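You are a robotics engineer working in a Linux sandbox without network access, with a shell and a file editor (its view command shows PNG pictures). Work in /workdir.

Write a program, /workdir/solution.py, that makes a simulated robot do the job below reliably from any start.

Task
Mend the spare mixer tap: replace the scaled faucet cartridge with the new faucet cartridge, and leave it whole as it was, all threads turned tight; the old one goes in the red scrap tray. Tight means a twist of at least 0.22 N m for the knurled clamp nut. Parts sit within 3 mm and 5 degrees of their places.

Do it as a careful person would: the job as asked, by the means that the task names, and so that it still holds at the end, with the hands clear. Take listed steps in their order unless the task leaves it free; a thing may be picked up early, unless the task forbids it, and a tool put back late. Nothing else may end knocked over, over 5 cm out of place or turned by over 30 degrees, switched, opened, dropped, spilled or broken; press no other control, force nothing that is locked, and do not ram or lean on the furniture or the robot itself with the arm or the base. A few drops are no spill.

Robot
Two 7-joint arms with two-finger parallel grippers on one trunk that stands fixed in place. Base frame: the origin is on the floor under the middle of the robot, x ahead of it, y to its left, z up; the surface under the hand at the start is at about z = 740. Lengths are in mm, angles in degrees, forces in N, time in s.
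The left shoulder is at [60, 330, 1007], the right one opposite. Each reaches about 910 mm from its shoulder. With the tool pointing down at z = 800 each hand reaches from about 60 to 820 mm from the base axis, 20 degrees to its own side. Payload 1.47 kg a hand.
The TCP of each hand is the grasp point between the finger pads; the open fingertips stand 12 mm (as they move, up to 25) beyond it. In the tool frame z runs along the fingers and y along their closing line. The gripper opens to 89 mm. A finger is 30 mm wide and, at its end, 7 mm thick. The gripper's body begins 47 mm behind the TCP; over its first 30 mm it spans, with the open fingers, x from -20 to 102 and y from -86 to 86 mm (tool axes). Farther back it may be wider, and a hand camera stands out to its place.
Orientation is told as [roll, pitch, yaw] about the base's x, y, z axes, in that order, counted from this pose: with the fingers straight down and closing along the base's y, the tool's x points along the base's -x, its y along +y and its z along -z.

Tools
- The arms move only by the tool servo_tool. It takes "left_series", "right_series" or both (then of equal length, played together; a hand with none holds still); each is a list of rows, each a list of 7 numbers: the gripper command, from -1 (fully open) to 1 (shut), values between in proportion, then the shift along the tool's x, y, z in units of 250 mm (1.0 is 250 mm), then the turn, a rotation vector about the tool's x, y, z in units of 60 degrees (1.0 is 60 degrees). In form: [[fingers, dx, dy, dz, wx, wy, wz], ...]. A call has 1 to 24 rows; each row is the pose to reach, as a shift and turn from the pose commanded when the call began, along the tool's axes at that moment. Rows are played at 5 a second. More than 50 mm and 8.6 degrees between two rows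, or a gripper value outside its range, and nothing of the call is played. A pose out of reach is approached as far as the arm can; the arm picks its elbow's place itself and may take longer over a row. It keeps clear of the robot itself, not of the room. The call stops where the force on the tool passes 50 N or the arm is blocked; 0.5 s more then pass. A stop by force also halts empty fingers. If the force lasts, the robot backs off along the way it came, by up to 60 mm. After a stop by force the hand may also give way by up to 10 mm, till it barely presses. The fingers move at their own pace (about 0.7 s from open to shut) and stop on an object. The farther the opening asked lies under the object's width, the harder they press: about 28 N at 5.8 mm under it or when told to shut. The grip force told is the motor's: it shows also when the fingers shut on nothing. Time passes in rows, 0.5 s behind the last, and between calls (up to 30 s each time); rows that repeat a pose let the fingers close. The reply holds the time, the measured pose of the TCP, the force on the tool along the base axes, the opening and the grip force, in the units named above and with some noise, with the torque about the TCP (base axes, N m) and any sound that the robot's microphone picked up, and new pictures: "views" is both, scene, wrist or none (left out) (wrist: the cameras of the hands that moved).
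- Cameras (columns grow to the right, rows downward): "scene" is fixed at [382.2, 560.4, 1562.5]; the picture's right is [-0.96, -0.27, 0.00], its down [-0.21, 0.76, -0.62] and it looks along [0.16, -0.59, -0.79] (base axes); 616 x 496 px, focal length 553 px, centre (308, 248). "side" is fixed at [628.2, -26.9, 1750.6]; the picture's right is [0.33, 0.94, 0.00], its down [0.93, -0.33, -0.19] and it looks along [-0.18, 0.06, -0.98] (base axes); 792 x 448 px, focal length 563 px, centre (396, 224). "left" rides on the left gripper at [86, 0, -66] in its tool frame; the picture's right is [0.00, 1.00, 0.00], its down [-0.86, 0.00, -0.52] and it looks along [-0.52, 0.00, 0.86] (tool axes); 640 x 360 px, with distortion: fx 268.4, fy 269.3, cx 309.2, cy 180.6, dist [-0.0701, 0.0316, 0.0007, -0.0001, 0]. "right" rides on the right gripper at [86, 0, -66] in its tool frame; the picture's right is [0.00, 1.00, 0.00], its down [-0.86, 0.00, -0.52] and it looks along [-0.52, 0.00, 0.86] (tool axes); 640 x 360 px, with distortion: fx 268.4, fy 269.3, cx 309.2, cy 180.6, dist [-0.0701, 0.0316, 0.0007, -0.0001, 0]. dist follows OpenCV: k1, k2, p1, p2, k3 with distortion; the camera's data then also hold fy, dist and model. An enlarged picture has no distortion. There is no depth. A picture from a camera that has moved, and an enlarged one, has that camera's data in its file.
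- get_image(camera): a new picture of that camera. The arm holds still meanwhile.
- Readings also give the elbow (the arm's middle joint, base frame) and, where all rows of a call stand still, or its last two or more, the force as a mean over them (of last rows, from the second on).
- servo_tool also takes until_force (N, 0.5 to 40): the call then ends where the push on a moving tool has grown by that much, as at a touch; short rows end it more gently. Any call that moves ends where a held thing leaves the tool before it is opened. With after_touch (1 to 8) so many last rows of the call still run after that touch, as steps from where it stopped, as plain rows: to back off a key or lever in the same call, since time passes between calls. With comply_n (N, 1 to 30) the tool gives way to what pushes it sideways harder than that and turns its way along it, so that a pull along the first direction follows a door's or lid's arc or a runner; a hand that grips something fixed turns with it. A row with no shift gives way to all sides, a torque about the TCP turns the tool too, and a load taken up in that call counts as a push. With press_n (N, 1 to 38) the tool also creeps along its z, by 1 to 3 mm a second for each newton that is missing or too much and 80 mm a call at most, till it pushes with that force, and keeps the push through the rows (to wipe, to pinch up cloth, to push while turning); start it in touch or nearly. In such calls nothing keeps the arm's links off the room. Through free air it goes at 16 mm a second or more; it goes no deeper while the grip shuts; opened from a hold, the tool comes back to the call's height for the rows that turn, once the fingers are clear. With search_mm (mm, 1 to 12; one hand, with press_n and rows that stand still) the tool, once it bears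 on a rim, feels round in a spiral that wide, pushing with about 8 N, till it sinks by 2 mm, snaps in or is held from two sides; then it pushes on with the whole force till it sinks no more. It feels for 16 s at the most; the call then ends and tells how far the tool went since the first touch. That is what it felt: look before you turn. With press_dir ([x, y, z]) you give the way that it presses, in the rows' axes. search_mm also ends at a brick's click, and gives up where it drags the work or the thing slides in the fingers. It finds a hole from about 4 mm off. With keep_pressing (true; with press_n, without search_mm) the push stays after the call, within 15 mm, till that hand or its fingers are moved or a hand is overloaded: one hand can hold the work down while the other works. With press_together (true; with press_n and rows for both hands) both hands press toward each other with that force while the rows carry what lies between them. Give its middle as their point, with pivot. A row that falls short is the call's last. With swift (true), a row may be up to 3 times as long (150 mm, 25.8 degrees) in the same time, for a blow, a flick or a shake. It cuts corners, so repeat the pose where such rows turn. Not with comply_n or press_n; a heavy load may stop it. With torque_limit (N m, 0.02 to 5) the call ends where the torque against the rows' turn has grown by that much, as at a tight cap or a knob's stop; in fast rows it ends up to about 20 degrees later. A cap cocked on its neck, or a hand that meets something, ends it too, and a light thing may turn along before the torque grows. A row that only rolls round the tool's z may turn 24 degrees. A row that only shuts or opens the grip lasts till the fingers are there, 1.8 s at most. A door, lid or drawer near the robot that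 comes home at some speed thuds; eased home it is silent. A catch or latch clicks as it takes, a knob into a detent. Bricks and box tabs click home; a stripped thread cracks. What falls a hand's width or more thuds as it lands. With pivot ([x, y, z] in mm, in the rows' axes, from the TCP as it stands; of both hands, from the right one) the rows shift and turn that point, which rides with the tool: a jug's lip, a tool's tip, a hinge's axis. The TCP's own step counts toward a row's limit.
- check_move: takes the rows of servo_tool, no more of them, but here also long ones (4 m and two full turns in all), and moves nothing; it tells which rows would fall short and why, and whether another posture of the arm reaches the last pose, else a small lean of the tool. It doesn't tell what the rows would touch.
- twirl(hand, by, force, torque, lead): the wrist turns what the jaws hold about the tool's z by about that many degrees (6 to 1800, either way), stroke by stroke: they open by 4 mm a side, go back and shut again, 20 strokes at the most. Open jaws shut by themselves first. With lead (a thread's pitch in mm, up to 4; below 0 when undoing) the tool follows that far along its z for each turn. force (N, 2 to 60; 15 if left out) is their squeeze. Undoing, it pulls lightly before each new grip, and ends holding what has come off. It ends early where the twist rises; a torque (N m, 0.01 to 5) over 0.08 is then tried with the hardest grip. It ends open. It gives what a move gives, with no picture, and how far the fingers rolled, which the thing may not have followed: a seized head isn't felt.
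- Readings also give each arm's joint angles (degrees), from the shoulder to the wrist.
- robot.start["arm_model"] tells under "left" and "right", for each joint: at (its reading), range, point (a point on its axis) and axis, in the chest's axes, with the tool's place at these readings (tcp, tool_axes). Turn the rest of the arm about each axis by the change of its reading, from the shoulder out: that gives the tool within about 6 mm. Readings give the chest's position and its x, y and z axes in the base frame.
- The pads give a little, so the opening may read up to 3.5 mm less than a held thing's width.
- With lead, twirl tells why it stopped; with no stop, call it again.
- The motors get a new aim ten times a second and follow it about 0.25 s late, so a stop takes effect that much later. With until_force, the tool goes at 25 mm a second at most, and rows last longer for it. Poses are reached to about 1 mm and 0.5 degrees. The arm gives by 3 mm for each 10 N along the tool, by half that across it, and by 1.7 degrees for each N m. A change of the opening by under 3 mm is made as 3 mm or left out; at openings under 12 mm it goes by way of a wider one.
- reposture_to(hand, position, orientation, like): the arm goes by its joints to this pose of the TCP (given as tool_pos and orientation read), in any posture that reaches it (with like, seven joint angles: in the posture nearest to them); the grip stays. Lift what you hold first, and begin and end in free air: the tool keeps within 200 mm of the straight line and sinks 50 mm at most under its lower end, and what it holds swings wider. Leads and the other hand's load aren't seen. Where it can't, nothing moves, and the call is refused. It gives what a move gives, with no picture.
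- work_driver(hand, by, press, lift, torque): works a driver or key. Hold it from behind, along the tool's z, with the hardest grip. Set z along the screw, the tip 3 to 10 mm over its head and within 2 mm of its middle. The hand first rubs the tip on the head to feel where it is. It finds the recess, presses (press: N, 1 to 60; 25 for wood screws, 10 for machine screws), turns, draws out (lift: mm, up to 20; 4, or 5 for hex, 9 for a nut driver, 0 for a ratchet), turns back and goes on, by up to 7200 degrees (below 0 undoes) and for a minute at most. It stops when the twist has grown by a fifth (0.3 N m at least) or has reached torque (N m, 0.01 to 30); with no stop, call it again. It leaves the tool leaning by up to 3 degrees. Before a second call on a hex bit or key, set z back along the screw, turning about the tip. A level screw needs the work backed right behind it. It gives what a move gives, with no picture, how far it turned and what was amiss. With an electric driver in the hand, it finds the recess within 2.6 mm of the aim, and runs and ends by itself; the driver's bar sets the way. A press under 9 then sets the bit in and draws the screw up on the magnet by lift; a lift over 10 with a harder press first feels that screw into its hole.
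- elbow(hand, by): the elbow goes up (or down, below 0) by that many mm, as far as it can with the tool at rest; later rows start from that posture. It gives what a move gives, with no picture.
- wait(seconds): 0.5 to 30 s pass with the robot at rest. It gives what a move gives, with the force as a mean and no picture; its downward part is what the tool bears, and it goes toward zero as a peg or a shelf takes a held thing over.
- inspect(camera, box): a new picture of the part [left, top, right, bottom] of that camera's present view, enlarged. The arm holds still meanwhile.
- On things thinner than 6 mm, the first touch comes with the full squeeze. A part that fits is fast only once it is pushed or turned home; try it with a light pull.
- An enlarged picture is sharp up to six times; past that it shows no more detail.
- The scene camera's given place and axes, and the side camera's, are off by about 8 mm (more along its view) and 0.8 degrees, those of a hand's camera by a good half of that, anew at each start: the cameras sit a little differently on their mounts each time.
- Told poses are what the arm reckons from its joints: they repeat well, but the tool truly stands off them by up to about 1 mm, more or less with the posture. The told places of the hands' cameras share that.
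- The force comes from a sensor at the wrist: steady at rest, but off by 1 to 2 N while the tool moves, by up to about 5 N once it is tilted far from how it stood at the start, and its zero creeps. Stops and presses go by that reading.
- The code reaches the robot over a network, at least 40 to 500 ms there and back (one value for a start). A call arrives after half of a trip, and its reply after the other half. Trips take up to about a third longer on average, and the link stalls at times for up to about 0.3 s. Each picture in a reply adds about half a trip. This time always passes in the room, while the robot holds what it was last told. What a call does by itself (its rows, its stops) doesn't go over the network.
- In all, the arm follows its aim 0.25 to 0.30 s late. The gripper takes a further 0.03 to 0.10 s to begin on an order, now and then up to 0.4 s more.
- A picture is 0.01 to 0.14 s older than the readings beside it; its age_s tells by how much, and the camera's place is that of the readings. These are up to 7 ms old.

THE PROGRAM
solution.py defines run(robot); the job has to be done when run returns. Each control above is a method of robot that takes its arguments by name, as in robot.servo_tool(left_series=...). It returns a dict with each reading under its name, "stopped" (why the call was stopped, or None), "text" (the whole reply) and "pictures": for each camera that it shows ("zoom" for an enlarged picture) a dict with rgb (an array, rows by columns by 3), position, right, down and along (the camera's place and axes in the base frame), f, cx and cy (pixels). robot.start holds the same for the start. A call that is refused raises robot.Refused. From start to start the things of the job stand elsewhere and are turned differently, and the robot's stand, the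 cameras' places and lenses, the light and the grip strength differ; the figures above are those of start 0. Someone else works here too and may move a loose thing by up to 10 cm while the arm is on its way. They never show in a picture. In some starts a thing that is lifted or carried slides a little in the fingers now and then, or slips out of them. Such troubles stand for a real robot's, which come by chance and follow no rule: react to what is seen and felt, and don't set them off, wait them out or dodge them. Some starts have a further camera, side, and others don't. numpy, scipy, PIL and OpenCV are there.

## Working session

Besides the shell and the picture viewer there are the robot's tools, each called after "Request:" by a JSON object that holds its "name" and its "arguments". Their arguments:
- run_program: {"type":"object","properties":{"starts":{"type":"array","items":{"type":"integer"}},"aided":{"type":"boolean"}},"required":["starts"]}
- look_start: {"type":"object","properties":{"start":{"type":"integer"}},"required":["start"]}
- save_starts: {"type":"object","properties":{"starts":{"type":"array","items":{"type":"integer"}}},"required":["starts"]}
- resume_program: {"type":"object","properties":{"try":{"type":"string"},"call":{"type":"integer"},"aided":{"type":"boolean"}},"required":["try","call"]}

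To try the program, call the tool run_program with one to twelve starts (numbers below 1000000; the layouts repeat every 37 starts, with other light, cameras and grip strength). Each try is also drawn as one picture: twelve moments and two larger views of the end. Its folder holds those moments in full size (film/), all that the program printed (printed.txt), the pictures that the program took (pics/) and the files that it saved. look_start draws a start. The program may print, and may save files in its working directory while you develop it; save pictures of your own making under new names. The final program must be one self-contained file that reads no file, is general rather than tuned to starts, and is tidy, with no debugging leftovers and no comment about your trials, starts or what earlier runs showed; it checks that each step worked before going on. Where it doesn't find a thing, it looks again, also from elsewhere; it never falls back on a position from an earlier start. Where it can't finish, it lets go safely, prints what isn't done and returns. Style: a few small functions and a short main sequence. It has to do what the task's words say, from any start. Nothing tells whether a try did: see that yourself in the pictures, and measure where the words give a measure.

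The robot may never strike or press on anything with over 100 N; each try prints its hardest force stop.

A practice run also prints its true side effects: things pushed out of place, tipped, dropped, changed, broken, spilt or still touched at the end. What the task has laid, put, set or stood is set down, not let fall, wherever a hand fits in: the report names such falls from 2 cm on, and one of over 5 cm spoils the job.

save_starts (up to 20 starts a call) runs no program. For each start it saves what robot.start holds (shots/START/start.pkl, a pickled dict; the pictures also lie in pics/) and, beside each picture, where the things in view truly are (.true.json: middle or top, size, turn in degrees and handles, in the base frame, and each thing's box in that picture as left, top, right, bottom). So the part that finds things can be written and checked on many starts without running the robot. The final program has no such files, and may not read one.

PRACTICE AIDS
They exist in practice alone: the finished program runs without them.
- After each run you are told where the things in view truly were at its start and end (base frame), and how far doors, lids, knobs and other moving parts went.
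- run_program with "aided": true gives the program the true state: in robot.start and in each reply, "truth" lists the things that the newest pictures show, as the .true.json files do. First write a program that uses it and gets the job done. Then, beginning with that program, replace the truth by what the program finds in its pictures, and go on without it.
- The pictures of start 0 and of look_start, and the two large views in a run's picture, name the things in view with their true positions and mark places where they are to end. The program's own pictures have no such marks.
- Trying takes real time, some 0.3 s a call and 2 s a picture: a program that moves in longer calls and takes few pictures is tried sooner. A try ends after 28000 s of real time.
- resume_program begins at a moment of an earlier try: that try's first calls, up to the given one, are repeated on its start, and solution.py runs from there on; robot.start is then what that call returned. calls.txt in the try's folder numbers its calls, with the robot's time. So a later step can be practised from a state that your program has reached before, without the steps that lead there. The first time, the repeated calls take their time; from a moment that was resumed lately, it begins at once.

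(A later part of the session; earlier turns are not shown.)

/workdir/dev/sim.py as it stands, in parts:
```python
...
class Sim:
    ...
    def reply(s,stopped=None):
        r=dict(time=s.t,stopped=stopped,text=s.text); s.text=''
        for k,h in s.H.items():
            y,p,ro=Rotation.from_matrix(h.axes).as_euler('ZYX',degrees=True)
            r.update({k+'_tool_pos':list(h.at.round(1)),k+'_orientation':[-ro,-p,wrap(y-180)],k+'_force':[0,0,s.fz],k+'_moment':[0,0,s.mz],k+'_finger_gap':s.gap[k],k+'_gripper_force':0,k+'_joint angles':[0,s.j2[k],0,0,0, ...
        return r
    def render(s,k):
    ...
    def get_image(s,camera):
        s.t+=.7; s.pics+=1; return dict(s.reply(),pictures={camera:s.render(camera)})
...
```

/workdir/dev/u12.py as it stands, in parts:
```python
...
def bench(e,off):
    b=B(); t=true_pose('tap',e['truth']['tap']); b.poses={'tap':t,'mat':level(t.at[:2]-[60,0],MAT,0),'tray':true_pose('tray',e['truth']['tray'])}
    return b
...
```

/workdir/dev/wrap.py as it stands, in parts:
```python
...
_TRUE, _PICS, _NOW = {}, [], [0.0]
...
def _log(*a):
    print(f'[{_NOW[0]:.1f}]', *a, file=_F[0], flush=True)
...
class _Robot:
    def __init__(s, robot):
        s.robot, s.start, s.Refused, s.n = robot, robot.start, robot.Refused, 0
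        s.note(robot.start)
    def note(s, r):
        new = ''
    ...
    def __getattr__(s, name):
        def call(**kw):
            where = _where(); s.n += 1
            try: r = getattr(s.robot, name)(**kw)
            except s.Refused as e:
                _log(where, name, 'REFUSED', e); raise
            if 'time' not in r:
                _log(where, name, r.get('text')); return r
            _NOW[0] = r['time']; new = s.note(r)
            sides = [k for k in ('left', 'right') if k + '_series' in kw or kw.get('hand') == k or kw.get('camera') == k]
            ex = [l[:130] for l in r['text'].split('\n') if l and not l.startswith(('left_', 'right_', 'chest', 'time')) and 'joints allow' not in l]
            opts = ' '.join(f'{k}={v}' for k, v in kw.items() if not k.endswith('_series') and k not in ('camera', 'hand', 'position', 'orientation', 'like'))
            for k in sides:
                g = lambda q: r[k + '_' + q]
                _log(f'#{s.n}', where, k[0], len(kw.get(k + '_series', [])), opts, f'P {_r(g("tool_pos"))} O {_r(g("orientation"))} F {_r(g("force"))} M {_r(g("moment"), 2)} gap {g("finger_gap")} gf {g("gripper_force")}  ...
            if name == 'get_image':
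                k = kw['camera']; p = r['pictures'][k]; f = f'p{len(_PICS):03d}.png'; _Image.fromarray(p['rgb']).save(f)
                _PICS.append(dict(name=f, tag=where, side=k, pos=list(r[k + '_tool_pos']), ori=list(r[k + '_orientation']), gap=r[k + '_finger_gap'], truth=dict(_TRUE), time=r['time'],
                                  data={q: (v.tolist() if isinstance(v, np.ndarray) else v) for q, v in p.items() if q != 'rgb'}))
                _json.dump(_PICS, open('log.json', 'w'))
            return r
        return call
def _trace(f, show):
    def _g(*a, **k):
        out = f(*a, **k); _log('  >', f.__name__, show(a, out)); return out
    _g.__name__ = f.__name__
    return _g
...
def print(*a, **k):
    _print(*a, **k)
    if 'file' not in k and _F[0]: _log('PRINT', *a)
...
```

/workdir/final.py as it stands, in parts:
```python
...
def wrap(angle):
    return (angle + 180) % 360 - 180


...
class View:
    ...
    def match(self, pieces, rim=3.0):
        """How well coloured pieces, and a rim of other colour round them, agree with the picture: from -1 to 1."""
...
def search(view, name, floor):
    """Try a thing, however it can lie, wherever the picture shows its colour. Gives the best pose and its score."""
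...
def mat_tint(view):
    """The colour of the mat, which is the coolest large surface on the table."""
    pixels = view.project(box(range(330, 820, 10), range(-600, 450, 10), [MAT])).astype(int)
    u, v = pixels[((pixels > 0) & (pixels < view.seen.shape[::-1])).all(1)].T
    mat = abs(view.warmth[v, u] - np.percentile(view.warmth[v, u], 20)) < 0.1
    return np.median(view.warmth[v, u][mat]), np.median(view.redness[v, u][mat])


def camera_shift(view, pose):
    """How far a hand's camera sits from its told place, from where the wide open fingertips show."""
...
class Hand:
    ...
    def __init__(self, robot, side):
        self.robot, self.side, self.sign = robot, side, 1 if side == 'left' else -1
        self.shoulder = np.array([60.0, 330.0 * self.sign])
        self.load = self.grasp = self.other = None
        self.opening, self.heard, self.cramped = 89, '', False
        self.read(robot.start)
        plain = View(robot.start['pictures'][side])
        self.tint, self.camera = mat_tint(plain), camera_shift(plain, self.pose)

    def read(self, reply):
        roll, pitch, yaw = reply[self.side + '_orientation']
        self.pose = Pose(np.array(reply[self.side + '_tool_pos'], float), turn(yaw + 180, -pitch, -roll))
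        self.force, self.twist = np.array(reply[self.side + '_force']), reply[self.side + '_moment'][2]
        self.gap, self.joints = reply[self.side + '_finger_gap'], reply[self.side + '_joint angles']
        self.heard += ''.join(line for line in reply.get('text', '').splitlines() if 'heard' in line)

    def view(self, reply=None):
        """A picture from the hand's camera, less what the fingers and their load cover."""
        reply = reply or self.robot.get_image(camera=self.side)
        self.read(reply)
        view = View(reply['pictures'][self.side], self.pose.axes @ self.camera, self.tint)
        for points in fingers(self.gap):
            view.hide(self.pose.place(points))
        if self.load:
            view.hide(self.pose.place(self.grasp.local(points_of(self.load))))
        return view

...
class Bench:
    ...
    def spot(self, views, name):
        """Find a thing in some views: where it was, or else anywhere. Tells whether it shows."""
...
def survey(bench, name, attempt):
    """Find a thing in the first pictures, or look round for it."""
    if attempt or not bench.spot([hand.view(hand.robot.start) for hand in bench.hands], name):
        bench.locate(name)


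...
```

```bash
cd /workdir && for s in 1 6 7 13 18; do echo == $s; head -12 runs/009_start$s/trace.txt | cut -c1-230; done; cat dev/sim.py
```

```text
== 1
[0.0]   > spot mat True p-1 500.0 -173.3 748.0 yaw 0.0 up 0.00 0.00 1.00 s0.67
[0.0]   > spot tap True p-1 562.2 -175.2 748.0 yaw 179.8 up 0.00 0.00 1.00 s0.92
[0.0]   > spot tray True p-1 568.5 119.8 748.0 yaw 0.8 up 0.00 0.00 1.00 s0.82
[0.0]   > spot new True p-1 576.2 -381.0 748.0 yaw 0.0 up 0.00 0.00 1.00 s0.65
[9.6] #1 look/travel/park/move l 15  P 300.2 419.7 1019.6 O 0.1 -0.3 45.1 F 0.0 -0.2 -0.1 M 0.03 -0.01 0.00 gap 88.9 gf 0.0 J 5 -48 -18 145 -14 82 -140 | 
[11.7] #2 locate/look/travel/unfold r 0  P 595.1 -164.1 1049.7 O 0.1 0.0 -12.7 F -0.7 0.5 0.1 M -0.08 -0.10 -0.01 gap 88.9 gf 0.1 J 15 16 3 82 -1 81 -150 | 
[13.2] #3 locate/look/travel/move r 4  P 561.6 -176.1 970.4 O 0.1 -0.1 -12.8 F -0.2 0.2 0.1 M -0.03 -0.02 0.00 gap 88.9 gf 0.0 J 14 10 3 104 -1 66 -150 | 
[13.2] choose_worker/locate/look/view get_image taken
[13.2] Traceback (most recent call last):
  File "solution.py", line 959, in run
    try: _run(_Robot(robot))
         ~~~~^^^^^^^^^^^^^^^
== 6
[0.0]   > spot mat True p-1 596.7 25.0 748.0 yaw -0.5 up 0.00 0.00 1.00 s0.67
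[0.0]   > spot tap True p-1 655.1 30.6 748.0 yaw 180.0 up 0.00 0.00 1.00 s0.89
[0.0]   > spot tray True p-1 668.8 319.8 748.0 yaw 90.0 up 0.00 0.00 1.00 s0.86
[0.0]   > spot new False p-1 
[9.4] #1 look/travel/park/move l 10  P 300.1 419.6 1019.8 O -0.2 -0.1 45.1 F 0.1 -0.3 -0.3 M 0.05 0.02 0.00 gap 88.9 gf 0.0 J 16 -52 -25 144 -20 84 -133 | 
[11.5] #2 locate/look/travel/move r 5  P 376.5 -106.2 970.0 O -0.1 -0.2 5.0 F -0.1 -0.1 -0.1 M 0.02 -0.02 -0.01 gap 88.9 gf 0.0 J 54 -16 -17 133 -5 63 -145 | 
[11.5] survey/locate/look/view get_image taken
[11.5] Traceback (most recent call last):
  File "solution.py", line 959, in run
    try: _run(_Robot(robot))
         ~~~~^^^^^^^^^^^^^^^
  File "solution.py", line 886, in run
== 7
[0.0]   > spot mat True p-1 550.0 -118.3 748.0 yaw 0.0 up 0.00 0.00 1.00 s0.69
[0.0]   > spot tap True p-1 611.6 -121.6 748.0 yaw -179.5 up 0.00 0.00 1.00 s0.94
[0.0]   > spot tray True p-1 620.8 171.1 748.0 yaw 90.8 up 0.00 0.00 1.00 s0.83
[0.0]   > spot new True p-1 497.6 -332.4 748.0 yaw 0.0 up 0.00 0.00 1.00 s0.64
[9.7] #1 look/travel/park/move l 13  P 300.6 419.9 1019.5 O 0.0 0.0 44.7 F 0.3 0.2 0.4 M -0.04 0.04 -0.01 gap 88.9 gf 0.1 J 17 -51 -26 144 -20 84 -133 | 
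[11.7] #2 locate/look/travel/unfold r 0  P 583.9 -131.6 1049.3 O -0.1 0.1 -9.3 F 0.3 0.4 0.0 M -0.04 0.04 0.01 gap 88.9 gf 0.1 J 19 17 2 82 -0 81 -150 | 
[13.2] #3 locate/look/travel/move r 4  P 610.9 -122.2 970.2 O 0.0 0.1 -9.4 F 0.0 0.2 -0.4 M -0.04 -0.01 0.00 gap 88.9 gf 0.0 J 19 23 2 86 -1 71 -149 | 
[13.2] choose_worker/locate/look/view get_image taken
[13.2] Traceback (most recent call last):
  File "solution.py", line 959, in run
    try: _run(_Robot(robot))
         ~~~~^^^^^^^^^^^^^^^
== 13
[0.0]   > spot mat True p-1 647.5 -125.8 748.0 yaw 0.0 up 0.00 0.00 1.00 s0.67
[0.0]   > spot tap True p-1 716.3 -125.6 748.0 yaw 179.0 up 0.00 0.00 1.00 s0.92
[0.0]   > spot tray True p-1 717.7 167.7 748.0 yaw 91.0 up 0.00 0.00 1.00 s0.84
[0.0]   > spot new True p-1 701.9 -274.2 765.5 yaw -5.0 up -1.00 0.00 0.00 s0.62
[9.0] #1 look/travel/park/move l 13  P 300.1 420.1 1019.8 O -0.1 -0.2 44.9 F -0.1 -0.3 0.1 M 0.04 -0.02 0.00 gap 88.8 gf 0.1 J 16 -51 -25 144 -20 84 -133 | 
[11.2] #2 locate/look/travel/unfold r 0  P 595.5 -163.2 1049.6 O 0.1 -0.1 -12.6 F 0.3 -0.3 -0.2 M 0.05 0.04 0.00 gap 88.8 gf 0.1 J 14 16 3 82 -1 81 -150 |  tap:673.0 -120.0 807.0 y-90 t0
[13.1] #3 locate/look/travel/move r 6  P 715.5 -125.8 968.0 O 0.0 0.0 -12.6 F 0.1 -0.4 0.2 M 0.05 0.01 0.00 gap 88.8 gf 0.1 J 16 54 4 35 -3 90 -149 | 
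[13.1] choose_worker/locate/look/view get_image taken
[13.1] Traceback (most recent call last):
  File "solution.py", line 959, in run
    try: _run(_Robot(robot))
         ~~~~^^^^^^^^^^^^^^^
== 18
[0.0]   > spot mat True p-1 600.0 -169.2 748.0 yaw 0.2 up 0.00 0.00 1.00 s0.68
[0.0]   > spot tap True p-1 661.3 -167.5 748.0 yaw 180.0 up 0.00 0.00 1.00 s0.92
[0.0]   > spot tray True p-1 669.0 124.2 748.0 yaw 0.0 up 0.00 0.00 1.00 s0.83
[0.0]   > spot new False p-1 
[9.5] #1 look/travel/park/move l 14  P 300.1 420.0 1020.7 O -0.1 0.1 44.9 F 0.1 0.0 -0.1 M 0.00 0.00 0.00 gap 88.9 gf 0.0 J 15 -51 -25 144 -19 84 -134 | 
[11.7] #2 locate/look/travel/move r 7  P 303.1 -248.9 969.4 O 0.2 0.1 -11.6 F -0.2 0.3 -0.2 M -0.04 -0.02 0.01 gap 88.9 gf 0.1 J 54 -52 -28 152 -22 77 -127 |  tap:623.0 -170.0 807.0 y-90 t0
[11.7] survey/locate/look/view get_image taken
[11.7] Traceback (most recent call last):
  File "solution.py", line 959, in run
    try: _run(_Robot(robot))
         ~~~~^^^^^^^^^^^^^^^
  File "solution.py", line 886, in run
"""Crude kinematic world with drawn pictures, to catch logic errors before a slow run."""
import sys, time; sys.path.insert(0,'/workdir'); sys.path.insert(0,'/workdir/dev')
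from u import *
import final
COL=dict(mat=(110,130,150),wood=(190,135,105),any=(140,135,128),red=(190,40,40),wall=(120,118,112),metal=(160,155,148),hole=(100,118,138),brass=(200,150,40),khaki=(150,130,95),blue=(50,80,160),white=(190,190,195),dark=(20,20,20))
class Sim:
    class Refused(Exception): pass
    def __init__(s,n,troubles=()):
        st=shot(n); T=struth(n); d=np.array(T['faucet dome']['centre'][:2]); c=T['new faucet cartridge']
        s.P={'mat':level(d-[60,0],MAT,0),'tap':level(d,MAT,180),'tray':level(d+[10,290],MAT,0),'new':level(c['centre'],MAT,c['yaw']+90)}
        for k in('old','nut','dome','lever'): s.P[k]=s.seat(k)
        s.H={k:hpose(stool(st,k)) for k in('left','right')}; s.gap={'left':89,'right':89}; s.held={'left':None,'right':None}
        s.pic=st['pictures']; s.t=0; s.turned=1100; s.j2={'left':-20,'right':-20}; s.text=''; s.calls=0; s.pics=0; s.troubles=list(troubles); s.fz=0; s.mz=0
        s.start=s.reply(); s.start['pictures']={k:s.render(k) for k in s.H}
    def seat(s,k): return s.P['tap'].then(level((0,0),PARTS[k].seat,180*(k in('old','new'))))
    def reply(s,stopped=None):
        r=dict(time=s.t,stopped=stopped,text=s.text); s.text=''
        for k,h in s.H.items():
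            y,p,ro=Rotation.from_matrix(h.axes).as_euler('ZYX',degrees=True)
            r.update({k+'_tool_pos':list(h.at.round(1)),k+'_orientation':[-ro,-p,wrap(y-180)],k+'_force':[0,0,s.fz],k+'_moment':[0,0,s.mz],k+'_finger_gap':s.gap[k],k+'_gripper_force':0,k+'_joint angles':[0,s.j2[k],0,0,0,0,0]})
        return r
    def render(s,k):
        p=dict(s.pic[k]); h=s.H[k]; A=h.axes@FL
        p.update(position=h.place([86,0,66]),right=A@[0,1,0],down=A@[-.857,0,-.515],along=A@[-.515,0,.857],dist=[0]*5,rgb=np.full((360,640,3),(200,190,180),np.uint8))
        v=View(p); im=p['rgb']; things=[]
        for n,q in s.P.items():
            pcs=pieces_of(n,q)
            if n=='tap': pcs=pcs[:2]+[('any',q.place(rings((27,26),(27,118))))]+pcs[3:4]
            if n=='new':
                pcs=pcs+[('white',q.place(LUG))] if q.axes[:,0]@(v.origin-q.at)>20 else pcs
            things.append((-1e4 if n=='mat' else -5e3 if n in('tray','tap') else q.at[2],pcs))
        g=s.gap[k]/2; tip=-fingertip(s.gap[k])
        things.append((1e4,[('dark',h.place(np.vstack([box((-15,15),(a*g,a*(g+7)),(tip,tip+14)),box((-15,15),(a*g,a*(g+20)),[25])]))) for a in(1,-1)]))
        for _,pcs in sorted(things,key=lambda t:t[0]):
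            for c,q in pcs:
                if c=='mat':
                    for x in range(-160,160,40):
                        for y in range(-390,390,60):
                            w=s.P['mat'].place(box((x,x+40),(y,y+60),[0]))
                            if ((w-v.origin)@p['along']).min()>10: im[v.mask(w)]=COL[c]
                elif ((q-v.origin)@p['along']).min()>10: im[v.mask(q)]=COL[c]
        return p
    def get_image(s,camera):
        s.t+=.7; s.pics+=1; return dict(s.reply(),pictures={camera:s.render(camera)})
    def reposture_to(s,hand,position,orientation,like=None):
        s.H[hand]=Pose(np.array(position),turn(orientation[2]+180,-orientation[1],-orientation[0])); s.j2[hand]=20; s.t+=3; s.carry(hand); return s.reply()
    def carry(s,k):
        if s.held[k]: n,g=s.held[k]; s.P[n]=s.H[k].then(g)
    def ontap(s,n): return apart(s.P[n].at,s.P['tap'].at)<8
    def depth(s,k):
        h=s.H[k]
        if s.held[k]:
            n=s.held[k][0]; p=s.P[n]
            if s.ontap(n):
                z=s.seat(n).at[2]+((1100-s.turned)/240 if n=='nut' else 0)
                if n in('new','lever') and abs(wrap(p.yaw-s.seat(n).yaw))>6: z+=14
                return z-p.at[2]
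            return MAT+4*(apart(p.at,s.P['tray'].at)<50)-p.place(points_of(n))[:,2].min()
        tops=[s.P[n].at[2]+PARTS[n].height for n in PARTS if s.ontap(n) and apart(h.at,s.P[n].at)<10 and (s.gap[k]<PARTS[n].width-3)]
        return max(tops+[MAT])-(h.at[2]-fingertip(s.gap[k]))
    def servo_tool(s,left_series=None,right_series=None,**kw):
        s.calls+=1; stopped=None; s.fz=0
        for k,rows in(('left',left_series),('right',right_series)):
            if rows is None: continue
            assert 1<=len(rows)<=24,len(rows); json.dumps([rows,kw])
            a=np.array([[0]*7]+rows); d=np.diff(a,axis=0); assert np.abs(a[:,0]).max()<=1
            assert np.linalg.norm(d[:,1:4],axis=1).max()*250<=50,d
            assert np.linalg.norm(d[:,4:],axis=1).max()*60<=(24 if np.abs(d[:,4:6]).max()==0 else 8.6),np.linalg.norm(d[:,4:],axis=1)*60
            want=(1-rows[-1][0])*44.5; h0=s.H[k]
            if s.held[k] and want>5: s.held[k]=None
            if not s.held[k]:
                old=s.gap[k]; s.gap[k]=want
                near=[n for n in PARTS if norm(s.P[n].place(PARTS[n].grip*UP)-h0.at)<8 and old>PARTS[n].width>want]
                if near:
                    n=near[0]; g=s.P[n].seen_from(h0); s.gap[k]=PARTS[n].width
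                    if s.ontap(n): h0=s.H[k]=h0.moved(h0.axes[:,1]*g.at[1])
                    s.held[k]=n,g._replace(at=g.at*[1,0,1]); s.carry(k)
            done=0
            for row in rows:
                s.t+=.2; prev=s.H[k]; row=np.array(row)
                s.H[k]=h0.then(Pose(row[1:4]*[250,-250,-250],Rotation.from_rotvec(row[4:]*[60,-60,-60],degrees=True).as_matrix())); s.carry(k)
                sh=np.array([60,330*(1 if k=='left' else -1)]); w=s.H[k].place(247*UP)
                if np.hypot(apart(w,sh)-76,w[2]-1007)>650: print('OUT OF REACH',k,s.H[k].at)
                if abs(wrap(s.H[k].yaw-np.degrees(np.arctan2(*(s.H[k].at[:2]-sh)[::-1]))))>173: print('WRIST',k,s.H[k].at,s.H[k].yaw)
                if s.held[k] and s.held[k][0]=='nut' and s.ontap('nut') and s.P['nut'].at[2]<862:
                    s.turned=max(0,s.turned-wrap(s.H[k].yaw-prev.yaw)); s.mz=max(0,s.turned-1080)*.03
                    if s.turned>0:
                        dz=s.seat('nut').at[2]+(1100-s.turned)/240-s.P['nut'].at[2]; s.fz=dz*3; s.H[k]=s.H[k].moved(dz*UP); s.carry(k)
                    if s.mz>kw.get('torque_limit',9): stopped='torque grew'; break
                dp=s.depth(k)
                if dp>0:
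                    s.H[k]=s.H[k].moved(dp*UP); s.carry(k)
                    if 'until_force' in kw and s.H[k].at[2]<h0.at[2]: stopped='force changed'; break
                    if dp>2: print('HIT',k,s.H[k].at,dp)
                for tr in s.troubles:
                    if tr[0]=='slip' and s.held[k] and s.held[k][0]==tr[1] and s.t>tr[2] and s.H[k].at[2]>860 and not s.ontap(tr[1]):
                        s.P[tr[1]]=resting(tr[1],s.H[k].at[:2]+[10,25],MAT,turn(tr[4] if len(tr)>4 else 140,*RESTS[tr[1]][tr[3]])); s.held[k]=None; s.gap[k]=0; s.troubles.remove(tr); stopped='the held thing left the tool'; print('SLIP',tr)
                    elif tr[0]=='move' and s.t>tr[2] and apart(s.H[k].at,s.P[tr[1]].at)<20 and s.H[k].at[2]<tr[3] and not s.held[k]:
                        s.P[tr[1]]=s.P[tr[1]].moved(np.array(tr[4],float)); s.troubles.remove(tr); print('MOVE',tr)
                if stopped: break
            if 'search_mm' in kw: stopped='held from two sides'
            if kw.get('press_n',0)>20: s.text='heard: snap'
            s.t+=.8
        return s.reply(stopped)
def main(n,troubles=()):
    r=Sim(n,troubles); t=time.time(); P=final.persist
    def persist(bench,step,name):
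        P(bench,step,name)
        if VERBOSE: print(f'{r.t:.0f}s cpu {time.time()-t:.0f}',step.__name__,name,(r.P[name].at-r.P['tap'].at).round(0),bench.eye.side)
    final.persist=persist; final.run(r); final.persist=P
    print(n,'t',round(r.t),'cpu',round(time.time()-t),'calls',r.calls,'pics',r.pics,'turned',round(r.turned),[(k,(r.P[k].at-r.seat(k).at).round(1).tolist(),round(wrap(r.P[k].yaw-r.seat(k).yaw))) for k in('new','lever')],'old',(r.P['old'].at-r.P['tray'].at).round())
VERBOSE=True
if __name__=='__main__':
    main(int(sys.argv[1]),eval(sys.argv[2]) if len(sys.argv)>2 else ())
```

```bash
cd /workdir && python - <<'EOF'
import re
s=open('final.py').read()
s=s.replace("""        self.tint, self.camera = mat_tint(plain), camera_shift(plain, self.pose)
""","""        self.tint, self.camera = mat_tint(plain), camera_shift(plain, self.pose)
        self.first_view = self.view(robot.start)
""")
s=s.replace("""        reply = reply or self.robot.get_image(camera=self.side)
        self.read(reply)
""","""        reply = reply or self.robot.get_image(camera=self.side)
""")
s=s.replace("bench.spot([hand.view(hand.robot.start) for hand in bench.hands], name)","bench.spot([hand.first_view for hand in bench.hands], name)")
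open('final.py','w').write(s)
s=open('dev/sim.py').read()
s=s.replace("return dict(s.reply(),pictures={camera:s.render(camera)})","return dict(text='taken',stopped=None,pictures={camera:s.render(camera)})")
open('dev/sim.py','w').write(s)
s=open('dev/wrap.py').read()
s=s.replace("""        s.note(robot.start)
    def note""","""        s.note(robot.start); s.last = robot.start
    def note""")
s=s.replace("""            if 'time' not in r:
                _log(where, name, r.get('text')); return r
""","""            if name == 'get_image':
                new = s.note(r); k = kw['camera']; p = r['pictures'][k]; f = f'p{len(_PICS):03d}.png'; _Image.fromarray(p['rgb']).save(f); l = s.last
                _log(f'#{s.n}', where, k[0], f, '|', new)
                _PICS.append(dict(name=f, tag=where, side=k, pos=list(l[k + '_tool_pos']), ori=list(l[k + '_orientation']), gap=l[k + '_finger_gap'], truth=dict(_TRUE), time=l['time'],
                                  data={q: (v.tolist() if isinstance(v, np.ndarray) else v) for q, v in p.items() if q != 'rgb'}))
                _json.dump(_PICS, open('log.json', 'w'))
                return r
            if 'time' not in r:
                _log(where, name, r.get('text')); return r
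            s.last = r
""")
a=s.index("            if name == 'get_image':\n                k = kw['camera']; p = r")
b=s.index("            return r\n        return call")
s=s[:a]+s[b:]
open('dev/wrap.py','w').write(s)
EOF
cat final.py dev/wrap.py > solution.py; cat dev/simw.py; cd tmp && time python ../dev/simw.py 6 | tail -5; head -20 trace.txt | cut -c1-200
```

```text
import sys,os
from sim import *
import importlib.util
sp=importlib.util.spec_from_file_location('m','/workdir/solution.py'); m=importlib.util.module_from_spec(sp); sp.loader.exec_module(m)
os.makedirs('/tmp/mock',exist_ok=True); os.chdir('/tmp/mock'); m.run(Sim(int(sys.argv[1]),eval(sys.argv[2]) if len(sys.argv)>2 else ()))
The tap is mended.
time 464.5999999999912
real	0m11.202s
user	0m10.954s
sys	0m0.228s
head: cannot open 'trace.txt' for reading: No such file or directory
```

Request:
{"name": "run_program", "arguments": {"starts": [0,1,6,7,13,18], "aided": true}}

```text
start 0: the program ran to its end; ended at 324 s after 187 calls; force stops 0; side effects: none; picture: runs/010_start0/film.png
truly, at the start (base frame, mm): new faucet cartridge middle [450.0, -236.0, 784.0], turned 171.0 degrees; faucet dome middle [558.0, -20.0, 869.0], turned -90.0 degrees; spare faucet lever middle [524.0, -20.0, 906.0], turned -90.0 degrees; scrap top [568.0, 270.0, 752.0], turned -90.0 degrees; spare mixer tap middle [523.0, -20.0, 807.0], turned -90.0 degrees; faucet board middle [498.0, -20.0, 744.0], turned -90.0 degrees
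truly, at the end (base frame, mm): new faucet cartridge middle [559.0, -19.0, 868.0], turned -89.0 degrees; knurled clamp nut middle [524.0, -157.0, 756.0], turned 8.0 degrees; faucet dome middle [566.0, -333.0, 764.0], turned -31.0 degrees; spare faucet lever middle [427.0, 147.0, 757.0], turned -67.0 degrees; scaled faucet cartridge middle [568.0, 269.0, 788.0], turned 114.0 degrees; scrap top [568.0, 270.0, 752.0], turned -90.0 degrees; red scrap tray middle [568.0, 270.0, 760.0], turned -90.0 degrees
fit nut: it is not where it was
Stopped: it does not lie the right way up. Not done: fit nut, fit dome, fit lever
time 323.7

start 1: the program ran to its end; ended at 682 s after 374 calls; force stops 0; side effects: none; picture: runs/010_start1/film.png
truly, at the start (base frame, mm): new faucet cartridge middle [576.0, -382.0, 784.0], turned 80.0 degrees; faucet dome middle [558.0, -170.0, 869.0], turned -90.0 degrees; spare faucet lever middle [524.0, -170.0, 906.0], turned -90.0 degrees; scrap top [568.0, 120.0, 752.0], turned -90.0 degrees; spare mixer tap middle [523.0, -170.0, 807.0], turned -90.0 degrees; faucet board middle [498.0, -170.0, 744.0], turned -90.0 degrees; red scrap tray middle [568.0, 120.0, 760.0], turned -90.0 degrees
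truly, at the end (base frame, mm): new faucet cartridge middle [560.0, -169.0, 868.0], turned -89.0 degrees; faucet dome middle [559.0, -170.0, 869.0], turned -146.0 degrees; spare faucet lever middle [470.0, -452.0, 757.0], turned -138.0 degrees; scaled faucet cartridge middle [570.0, 120.0, 788.0], turned 11.0 degrees; scrap top [568.0, 120.0, 752.0], turned -90.0 degrees; faucet board middle [498.0, -170.0, 744.0], turned -90.0 degrees; spare mixer tap middle [524.0, -170.0, 807.0], turned -90.0 degrees
fit dome: the hand met something
fit dome: the hand met something
fit dome: the hand met something
Stopped: it does not lie the right way up. Not done: fit lever
time 681.6

start 6: the program ran to its end; ended at 879 s after 397 calls; force stops 0; side effects: none; picture: runs/010_start6/film.png
truly, at the start (base frame, mm): new faucet cartridge middle [714.0, -163.0, 784.0], turned 117.0 degrees; faucet dome middle [658.0, 30.0, 869.0], turned -90.0 degrees; spare faucet lever middle [624.0, 30.0, 906.0], turned -90.0 degrees; scrap top [668.0, 320.0, 752.0], turned -90.0 degrees; spare mixer tap middle [623.0, 30.0, 807.0], turned -90.0 degrees; faucet board middle [598.0, 30.0, 744.0], turned -90.0 degrees; red scrap tray middle [668.0, 320.0, 760.0], turned -90.0 degrees
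truly, at the end (base frame, mm): new faucet cartridge middle [660.0, 30.0, 868.0], turned -91.0 degrees; faucet dome middle [659.0, 30.0, 869.0], turned 92.0 degrees; spare faucet lever middle [625.0, 30.0, 906.0], turned -90.0 degrees; scaled faucet cartridge middle [668.0, 320.0, 788.0], turned -151.0 degrees; scrap top [668.0, 320.0, 752.0], turned -90.0 degrees
fit new: it is not on the tap
fit new: cannot see the new
fit new: it is not on the tap
fit new: cannot see the new
The tap is mended.
time 878.3

start 7: the program ran to its end; ended at 999 s after 517 calls; force stops 0; side effects: none; picture: runs/010_start7/film.png
truly, at the start (base frame, mm): new faucet cartridge middle [497.0, -329.0, 784.0], turned -36.0 degrees; faucet dome middle [608.0, -120.0, 869.0], turned -90.0 degrees; spare faucet lever middle [574.0, -120.0, 906.0], turned -90.0 degrees; scrap top [618.0, 170.0, 752.0], turned -90.0 degrees; spare mixer tap middle [573.0, -120.0, 807.0], turned -90.0 degrees; faucet board middle [548.0, -120.0, 744.0], turned -90.0 degrees
truly, at the end (base frame, mm): new faucet cartridge middle [610.0, -120.0, 868.0], turned -94.0 degrees; faucet dome middle [609.0, -119.0, 869.0], turned -21.0 degrees; spare faucet lever middle [582.0, -185.0, 787.0], turned -80.0 degrees; scaled faucet cartridge middle [620.0, 170.0, 788.0], turned -76.0 degrees; scrap top [618.0, 170.0, 752.0], turned -90.0 degrees
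fit nut: it does not go on
fit dome: the hand met something
fit dome: the hand met something
fit dome: it is not on the tap
fit dome: cannot see the dome
fit lever: it is not on the tap
fit lever: cannot see the lever
fit lever: it is not on the tap
fit lever: cannot see the lever
fit lever: it is not on the tap
fit lever: cannot see the lever
Stopped: six tries have failed. Not done: fit lever
time 998.6

start 13: the program ran to its end; ended at 704 s after 375 calls; force stops 0; side effects: none; picture: runs/010_start13/film.png
truly, at the start (base frame, mm): new faucet cartridge middle [710.0, -271.0, 784.0], turned -151.0 degrees; faucet dome middle [708.0, -120.0, 869.0], turned -90.0 degrees; spare faucet lever middle [674.0, -120.0, 906.0], turned -90.0 degrees; scrap top [718.0, 170.0, 752.0], turned -90.0 degrees
truly, at the end (base frame, mm): new faucet cartridge middle [709.0, -119.0, 868.0], turned -90.0 degrees; knurled clamp nut middle [709.0, -120.0, 863.0], turned 102.0 degrees; faucet dome middle [709.0, -120.0, 869.0], turned 143.0 degrees; spare faucet lever middle [575.0, -304.0, 757.0], turned -117.0 degrees; scaled faucet cartridge middle [719.0, 168.0, 788.0], turned -117.0 degrees; scrap top [718.0, 170.0, 752.0], turned -90.0 degrees
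fit dome: it is not where it was
fit dome: the hand met something
fit dome: it is not on the tap
fit dome: cannot see the dome
fit dome: the hand met something
fit dome: it is not on the tap
Stopped: six tries have failed. Not done: fit dome, fit lever
time 703.6

start 18: the program ran to its end; ended at 670 s after 342 calls; force stops 0; side effects: none; picture: runs/010_start18/film.png
truly, at the start (base frame, mm): new faucet cartridge middle [728.0, -337.0, 784.0], turned -179.0 degrees; faucet dome middle [658.0, -170.0, 869.0], turned -90.0 degrees; spare faucet lever middle [624.0, -170.0, 906.0], turned -90.0 degrees; scrap top [668.0, 120.0, 752.0], turned -90.0 degrees
truly, at the end (base frame, mm): new faucet cartridge middle [660.0, -169.0, 868.0], turned -90.0 degrees; faucet dome middle [659.0, -169.0, 869.0], turned -180.0 degrees; spare faucet lever middle [625.0, -170.0, 906.0], turned -90.0 degrees; scaled faucet cartridge middle [670.0, 121.0, 788.0], turned -79.0 degrees; scrap top [668.0, 120.0, 752.0], turned -90.0 degrees
fit new: the fingers are empty
fit dome: the hand met something
fit dome: the fingers are empty
The tap is mended.
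time 669.5
```

```bash
cd /workdir; cat > dev/tr.py <<'EOF'
import sys,re
run=sys.argv[1]; t0=float(sys.argv[2]) if len(sys.argv)>2 else 0; t1=float(sys.argv[3]) if len(sys.argv)>3 else 1e9; pat=sys.argv[4] if len(sys.argv)>4 else ''
for l in open(f'/workdir/runs/{run}/trace.txt'):
    m=re.match(r'\[([\d.]+)\]',l)
    if m and t0<=float(m[1])<=t1 and re.search(pat,l):
        l=re.sub(r' J( -?\d+){7}','',l); l=re.sub(r' gf [\d.]+','',l); l=re.sub(r'O (\S+) (\S+) (\S+)',lambda m:'Y '+m[3] if abs(float(m[1]))<.7 and abs(float(m[2]))<.7 else m[0],l)
        l=re.sub(r'M \S+ \S+ (\S+)',r'Mz \1',l); l=re.sub(r'(#\d+) (?:\w+/)*(\w+/\w+/\w+)',r'\1 \2',l)
        print(l.rstrip()[:260])
EOF
python dev/tr.py 010_start0 0 160
```

```text
[0.0]   > spot mat True p-1 495.8 -12.5 748.0 yaw 0.0 up 0.00 0.00 1.00 s0.68
[0.0]   > spot tap True p-1 558.2 -24.2 748.0 yaw -179.8 up 0.00 0.00 1.00 s0.92
[0.0]   > spot tray True p-1 566.1 275.0 748.0 yaw 2.0 up 0.00 0.00 1.00 s0.82
[0.0]   > spot new True p-1 449.5 -239.6 748.0 yaw 0.0 up 0.00 0.00 1.00 s0.73
[8.5] #1 travel/park/move l 11  P 299.8 419.9 1019.5 Y 45.0 F 0.0 -0.2 0.0 Mz 0.00 gap 88.9 |
[10.3] #2 look/travel/unfold r 0  P 538.1 -36.9 1049.5 Y 1.6 F 0.0 -0.1 0.1 Mz -0.01 gap 88.9 |
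[11.8] #3 look/travel/move r 4  P 557.1 -25.1 969.8 Y 1.6 F 0.1 0.1 -0.1 Mz -0.01 gap 88.9 |
[11.8] #4 locate/look/view r p000.png |
[11.8]   > spot tap True p0 556.4 -18.0 748.0 yaw -179.8 up 0.00 0.00 1.00 s0.96
[13.2] #5 look/travel/move r 2  P 556.6 -17.2 970.1 Y 2.1 F 0.0 0.1 0.0 Mz -0.01 gap 88.9 |
[13.2] #6 locate/look/view r p001.png |
[13.2]   > spot tap True p1 556.7 -18.2 748.0 yaw -179.8 up 0.00 0.00 1.00 s0.96
[15.1] #7 take_off/feel_top/jaws r 1  P 556.6 -17.3 970.3 Y 2.1 F -0.1 0.1 0.1 Mz -0.02 gap 0.0 |
[16.1] #8 feel_top/travel/move r 2  P 556.7 -17.9 970.5 Y 0.1 F 0.1 0.2 0.0 Mz -0.02 gap 0.0 |
[18.8] #9 take_off/feel_top/feel r 10 until_force=4 P 556.1 -18.0 941.0 Y 0.2 F -0.4 -0.1 0.9 Mz 0.00 gap 0.0 |  stopped in row 10 (right hand): the force on the tool changed by as much as was asked; the commanded pose now lies on the row's li
[18.8]   > feel_top lever 0.5 seated {} axis 556.4 -18.0 748.0 yaw -179.8 up 0.00 0.00 1.00
[19.7] #10 remove/lay_aside/take_off r 1  P 556.2 -18.0 945.3 Y 0.2 F 0.0 0.2 0.0 Mz -0.01 gap 0.0 |
[20.9] #11 take_off/let_go/jaws r 1  P 556.2 -18.0 945.1 Y 0.2 F 0.0 0.1 0.0 Mz -0.01 gap 61.2 |
[23.2] #12 lay_aside/take_off/feel r 8 until_force=5 P 556.3 -18.1 916.3 Y 0.2 F 0.0 0.0 0.1 Mz 0.00 gap 61.2 |
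[24.5] #13 grip/shut/jaws r 1  P 556.4 -19.3 916.9 Y 0.1 F 0.2 -2.5 0.4 Mz 0.01 gap 34.7 |
[25.5] #14 take_off/grip/shut r 2  P 556.4 -19.3 916.9 Y 0.1 F 0.1 -2.4 0.3 Mz 0.01 gap 34.7 |
[26.6] #15 take_off/grip/shut r 2  P 556.4 -19.3 916.9 Y 0.1 F 0.3 -0.7 0.1 Mz -0.01 gap 34.7 |
[29.3] #16 lay_aside/take_off/feel r 10 until_force=25 P 556.7 -19.1 957.4 Y 0.1 F -0.1 0.1 -1.1 Mz -0.01 gap 34.7 |  lever:524.0 -19.0 946.0 y-90 t0 heard: pop
[30.6] #17 travel/rise/move r 2  P 556.7 -19.2 969.8 Y 0.1 F -0.1 0.3 -0.7 Mz -0.01 gap 34.7 |  lever:524.0 -20.0 958.0 y-90 t0
[32.9] #18 put_down/travel/move r 8  P 450.3 158.3 968.6 Y 22.4 F -0.1 0.2 -1.0 Mz -0.01 gap 34.7 |  lever:421.0 146.0 957.0 y-68 t1
[34.5] #19 put_down/travel/move r 5  P 450.3 158.0 849.0 O 0.1 -20.0 22.6 F 0.0 0.2 -0.8 Mz -0.04 gap 34.7 |  lever:425.0 147.0 827.0 y-67 t20
[39.4] #20 lay_aside/put_down/feel r 21 until_force=4 P 452.2 158.0 777.9 O 0.1 -20.0 22.6 F 0.2 0.3 0.2 Mz -0.03 gap 34.7 |  lever:427.0 147.0 758.0 y-67 t18 stopped in row 21 (right hand): the force on the tool changed by as much as was asked; the commanded 
[40.6] #21 put_down/let_go/jaws r 1  P 451.1 158.0 777.6 O 0.1 -20.0 22.6 F 0.0 0.2 0.2 Mz -0.04 gap 60.8 |  lever:427.0 147.0 757.0 y-67 t19
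[42.9] #22 look/travel/move r 8  P 458.4 160.4 970.1 Y 21.0 F -0.2 0.2 0.0 Mz -0.01 gap 60.8 |
[42.9] #23 locate/look/view r p002.png |  nut:558.0 -20.0 863.0 y-90 t0 old:559.0 -20.0 868.0 y-90 t0
[42.9]   > spot lever True p2 458.1 162.4 754.0 yaw -157.4 up -0.34 0.00 0.94 s0.89
[45.5] #24 look/travel/move r 8  P 557.3 -17.7 970.8 Y 2.3 F -0.1 0.4 0.1 Mz -0.01 gap 60.8 |
[45.5] #25 locate/look/view r p003.png |
[45.5]   > spot tap True p3 556.7 -17.9 748.0 yaw -179.8 up 0.00 0.00 1.00 s0.96
[47.1] #26 take_off/feel_top/jaws r 1  P 557.2 -17.3 970.8 Y 2.3 F 0.0 0.3 0.1 Mz -0.01 gap 23.8 |
[48.2] #27 feel_top/travel/move r 2  P 556.3 -18.1 969.6 Y 0.1 F 0.1 0.3 0.2 Mz -0.01 gap 23.8 |
[52.3] #28 take_off/feel_top/feel r 17 until_force=4 P 556.8 -17.8 910.9 Y 0.1 F -0.1 0.0 1.0 Mz -0.01 gap 23.8 |  stopped in row 17 (right hand): the force on the tool changed by as much as was asked; the commanded pose now lies on the row's li
[52.3]   > feel_top dome 0.8 seated {142: np.float64(0.5)} axis 556.4 -18.0 748.0 yaw -179.8 up 0.00 0.00 1.00
[53.2] #29 remove/lay_aside/take_off r 1  P 556.9 -17.8 915.2 Y 0.1 F 0.0 0.1 0.2 Mz -0.02 gap 23.8 |
[54.5] #30 take_off/let_go/jaws r 1  P 556.9 -17.8 914.9 Y 0.1 F -0.1 0.2 0.2 Mz -0.02 gap 79.6 |
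[57.1] #31 lay_aside/take_off/feel r 10 until_force=5 P 555.9 -17.6 877.6 Y 0.1 F -0.1 0.2 0.3 Mz -0.01 gap 79.6 |
[58.9] #32 grip/shut/jaws r 1  P 556.3 -19.1 877.6 Y -0.1 F 0.0 -2.8 1.0 Mz 0.03 gap 53.8 |
[60.0] #33 take_off/grip/shut r 2  P 556.3 -19.0 877.6 Y -0.1 F 0.5 -2.4 0.6 Mz -0.01 gap 53.8 |
[61.1] #34 take_off/grip/shut r 2  P 556.3 -19.0 877.6 Y -0.1 F 0.5 -2.4 0.6 Mz 0.00 gap 53.8 |
[62.1] #35 take_off/grip/shut r 2  P 556.3 -19.0 877.6 Y 0.0 F 0.6 -0.5 0.3 Mz -0.02 gap 53.8 |
[63.2] #36 grip/let_go/jaws r 1  P 556.3 -19.0 877.6 Y -0.1 F -0.1 0.1 0.2 Mz -0.01 gap 80.3 |
[64.7] #37 take_off/grip/stroke r 4  P 555.8 -18.4 877.6 Y -89.9 F -0.1 0.5 0.4 Mz -0.02 gap 80.3 |
[66.5] #38 grip/shut/jaws r 1  P 556.3 -18.8 878.0 Y -89.9 F 0.3 -0.3 2.8 Mz -0.03 gap 53.8 |  dome:556.0 -20.0 868.0 y-90 t0 heard: pop
[69.1] #39 lay_aside/take_off/feel r 10 until_force=25 P 556.2 -19.2 917.1 Y -89.9 F -0.2 0.3 -0.2 Mz -0.01 gap 53.8 |  dome:556.0 -20.0 908.0 y-90 t0
[70.7] #40 travel/rise/move r 3  P 555.8 -18.6 970.2 Y -89.9 F -0.1 0.1 0.0 Mz 0.00 gap 53.8 |  dome:556.0 -19.0 961.0 y-90 t0
[72.3] #41 put_down/travel/stroke r 4  P 556.4 -19.2 970.0 Y 2.1 F 0.2 0.6 -0.4 Mz -0.01 gap 53.8 |  dome:557.0 -20.0 960.0 y2 t0
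[75.2] #42 put_down/travel/move r 11  P 566.0 -332.1 969.7 Y -30.1 F -0.1 0.2 -0.1 Mz -0.01 gap 53.8 |  dome:566.0 -333.0 960.0 y-30 t0
[76.8] #43 put_down/travel/move r 5  P 565.2 -332.0 842.4 Y -30.6 F -0.2 0.1 -0.1 Mz -0.02 gap 53.8 |  dome:565.0 -332.0 833.0 y-31 t1
[81.3] #44 lay_aside/put_down/feel r 20 until_force=4 P 566.4 -332.5 774.1 Y -30.6 F -0.2 0.0 0.5 Mz -0.01 gap 53.8 |  dome:566.0 -333.0 765.0 y-31 t0 stopped in row 19 (right hand): the force on the tool changed by as much as was asked; the commanded pose now
[82.3] #45 put_down/let_go/jaws r 1  P 566.4 -332.5 774.1 Y -30.6 F 0.0 0.1 0.3 Mz -0.01 gap 80.3 |  dome:566.0 -333.0 764.0 y-31 t0
[84.6] #46 look/travel/move r 8  P 565.3 -332.3 970.2 Y -30.1 F 0.0 0.1 0.1 Mz 0.00 gap 80.3 |
[84.6] #47 locate/look/view r p004.png |
[84.6]   > spot dome True p4 565.6 -332.6 748.0 yaw -120.1 up 0.00 0.00 1.00 s0.58
[88.3] #48 look/travel/move r 11  P 556.6 -18.4 971.3 Y 2.1 F 0.0 0.0 0.2 Mz -0.01 gap 80.3 |
[88.3] #49 locate/look/view r p005.png |
[88.3]   > spot tap True p5 556.6 -18.2 748.0 yaw -179.8 up 0.00 0.00 1.00 s0.96
[90.0] #50 take_off/feel_top/jaws r 1  P 556.5 -18.6 970.5 Y 2.1 F 0.0 0.1 0.2 Mz 0.00 gap 34.3 |
[91.1] #51 feel_top/travel/move r 2  P 556.5 -18.7 970.5 Y 0.3 F 0.0 0.0 0.1 Mz -0.01 gap 34.3 |
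[96.0] #52 take_off/feel_top/feel r 21 until_force=4 P 556.2 -18.9 896.9 Y 0.3 F -0.4 0.0 1.1 Mz -0.02 gap 34.3 |  stopped in row 21 (right hand): the force on the tool changed by as much as was asked; the commanded pose now lies on the row's li
[96.0]   > feel_top nut 1.1 seated {142: np.float64(0.5), 104: np.float64(0.7615384615384073)} axis 556.3 -18.8 748.0 yaw -179.8 up 0.00 0.00 1.00
[96.8] #53 remove/lay_aside/take_off r 1  P 556.0 -18.9 901.1 Y 0.3 F -0.1 0.0 0.2 Mz -0.01 gap 34.3 |
[98.1] #54 take_off/let_go/jaws r 1  P 556.0 -18.9 901.0 Y 0.3 F 0.0 -0.1 0.2 Mz 0.00 gap 72.5 |
[99.8] #55 lay_aside/take_off/feel r 5 until_force=5 P 556.6 -18.5 880.8 Y 0.3 F -0.1 -0.1 0.3 Mz 0.00 gap 72.5 |
[101.6] #56 grip/shut/jaws r 1  P 556.4 -19.3 881.1 Y 0.3 F -1.0 -0.7 1.5 Mz -0.07 gap 47.2 |
[102.6] #57 grip/let_go/jaws r 1  P 556.4 -19.3 881.1 Y 0.3 F 0.0 0.1 0.4 Mz 0.00 gap 72.9 |
[104.2] #58 take_off/grip/stroke r 4  P 556.6 -18.9 881.0 Y -89.8 F -0.1 0.3 0.0 Mz -0.02 gap 72.9 |
[106.0] #59 grip/shut/jaws r 1  P 558.2 -18.9 881.3 Y -89.9 F 3.0 1.0 0.2 Mz -0.03 gap 47.2 |  old:560.0 -20.0 868.0 y-90 t0
[107.1] #60 take_off/grip/shut r 2  P 558.1 -19.0 881.3 Y -89.9 F 3.6 1.3 0.2 Mz -0.05 gap 47.2 |  old:559.0 -20.0 868.0 y-90 t0
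[108.2] #61 take_off/grip/shut r 2  P 558.1 -19.0 881.3 Y -89.9 F 2.7 0.8 0.2 Mz 0.00 gap 47.2 |
[109.2] #62 take_off/grip/shut r 2  P 558.1 -18.9 881.3 Y -89.9 F 0.9 0.1 1.0 Mz 0.06 gap 47.2 |
[110.7] #63 regrip/let_go/jaws r 1  P 558.2 -18.9 881.4 Y -89.9 F 0.1 0.1 0.3 Mz 0.00 gap 72.9 |
[113.1] #64 unscrew/regrip/stroke r 9  P 557.4 -17.9 880.9 Y 61.7 F 0.0 0.1 0.4 Mz 0.00 gap 72.9 |
[114.2] #65 unscrew/regrip/move r 2  P 559.2 -19.5 880.9 Y 61.9 F 0.0 0.1 0.2 Mz -0.01 gap 72.9 |
[115.3] #66 unscrew/regrip/move r 2  P 557.7 -19.3 882.3 Y 62.0 F -0.1 0.1 0.2 Mz 0.00 gap 72.9 |
[117.1] #67 regrip/shut/jaws r 1  P 557.8 -19.4 882.0 Y 61.9 F 1.2 0.1 0.0 Mz -0.05 gap 47.6 |
[120.5] #68 take_off/unscrew/stroke r 13  P 557.6 -19.2 883.2 Y 2.0 F 0.0 -0.5 -0.1 Mz -0.04 gap 47.6 |  nut:558.0 -20.0 865.0 y-149 t0
[121.8] #69 regrip/let_go/jaws r 1  P 557.6 -19.1 883.1 Y 2.0 F 0.0 -0.1 0.2 Mz 0.00 gap 72.9 |
[125.1] #70 unscrew/regrip/stroke r 13  P 557.6 -19.1 883.4 Y 61.7 F -0.1 0.0 0.3 Mz -0.02 gap 72.9 |
[126.9] #71 regrip/shut/jaws r 1  P 557.6 -19.3 883.2 Y 61.9 F -0.6 -0.4 0.7 Mz -0.06 gap 47.6 |
[130.1] #72 take_off/unscrew/stroke r 13  P 557.7 -19.3 884.7 Y 2.2 F -0.9 0.2 0.5 Mz 0.02 gap 47.2 |  nut:558.0 -20.0 866.0 y152 t0
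[131.2] #73 regrip/let_go/jaws r 1  P 557.2 -19.2 883.6 Y 2.2 F 0.0 0.0 0.2 Mz -0.01 gap 72.9 |
[134.5] #74 unscrew/regrip/stroke r 13  P 557.9 -19.3 884.0 Y 61.4 F -0.2 0.2 0.1 Mz -0.01 gap 72.9 |
[135.7] #75 regrip/shut/jaws r 1  P 557.7 -19.2 884.1 Y 61.5 F -0.1 0.0 0.1 Mz 0.00 gap 47.2 |
[139.0] #76 take_off/unscrew/stroke r 13  P 557.7 -19.5 885.7 Y 1.8 F -0.6 -1.3 0.6 Mz -0.03 gap 47.2 |  nut:558.0 -20.0 867.0 y92 t0
[140.0] #77 regrip/let_go/jaws r 1  P 557.7 -19.4 885.6 Y 1.8 F 0.0 0.0 0.1 Mz -0.01 gap 72.9 |
[143.3] #78 unscrew/regrip/stroke r 13  P 557.8 -18.8 884.8 Y 61.7 F 0.0 0.0 0.1 Mz -0.01 gap 72.9 |
[145.1] #79 regrip/shut/jaws r 1  P 557.8 -18.8 884.9 Y 61.9 F 0.2 -0.1 0.1 Mz 0.00 gap 47.2 |
[148.4] #80 take_off/unscrew/stroke r 13  P 557.9 -19.3 886.1 Y 2.2 F 0.3 0.2 0.2 Mz -0.01 gap 47.2 |  nut:558.0 -20.0 868.0 y32 t0
[149.6] #81 lay_aside/take_off/unscrew r 3  P 557.9 -19.4 889.6 Y 2.0 F 0.0 -0.2 -0.8 Mz -0.01 gap 47.2 |  nut:558.0 -20.0 872.0 y32 t1
[152.3] #82 lay_aside/take_off/feel r 10 until_force=25 P 557.6 -19.6 929.4 Y 2.0 F 0.1 -0.1 -0.7 Mz -0.01 gap 47.2 |  nut:558.0 -20.0 911.0 y32 t1
[154.0] #83 travel/rise/move r 3  P 557.4 -19.2 970.4 Y 2.0 F -0.1 0.0 -0.5 Mz -0.01 gap 47.2 |  nut:557.0 -20.0 952.0 y32 t0
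[156.2] #84 put_down/travel/move r 8  P 586.0 -233.2 969.8 Y -19.4 F 0.0 0.1 -0.7 Mz -0.01 gap 47.2 |  nut:586.0 -234.0 952.0 y11 t0
[157.9] #85 put_down/travel/move r 5  P 585.4 -232.2 842.2 Y -19.8 F 0.0 -0.1 -0.8 Mz -0.01 gap 47.2 |  nut:585.0 -233.0 824.0 y10 t1
```

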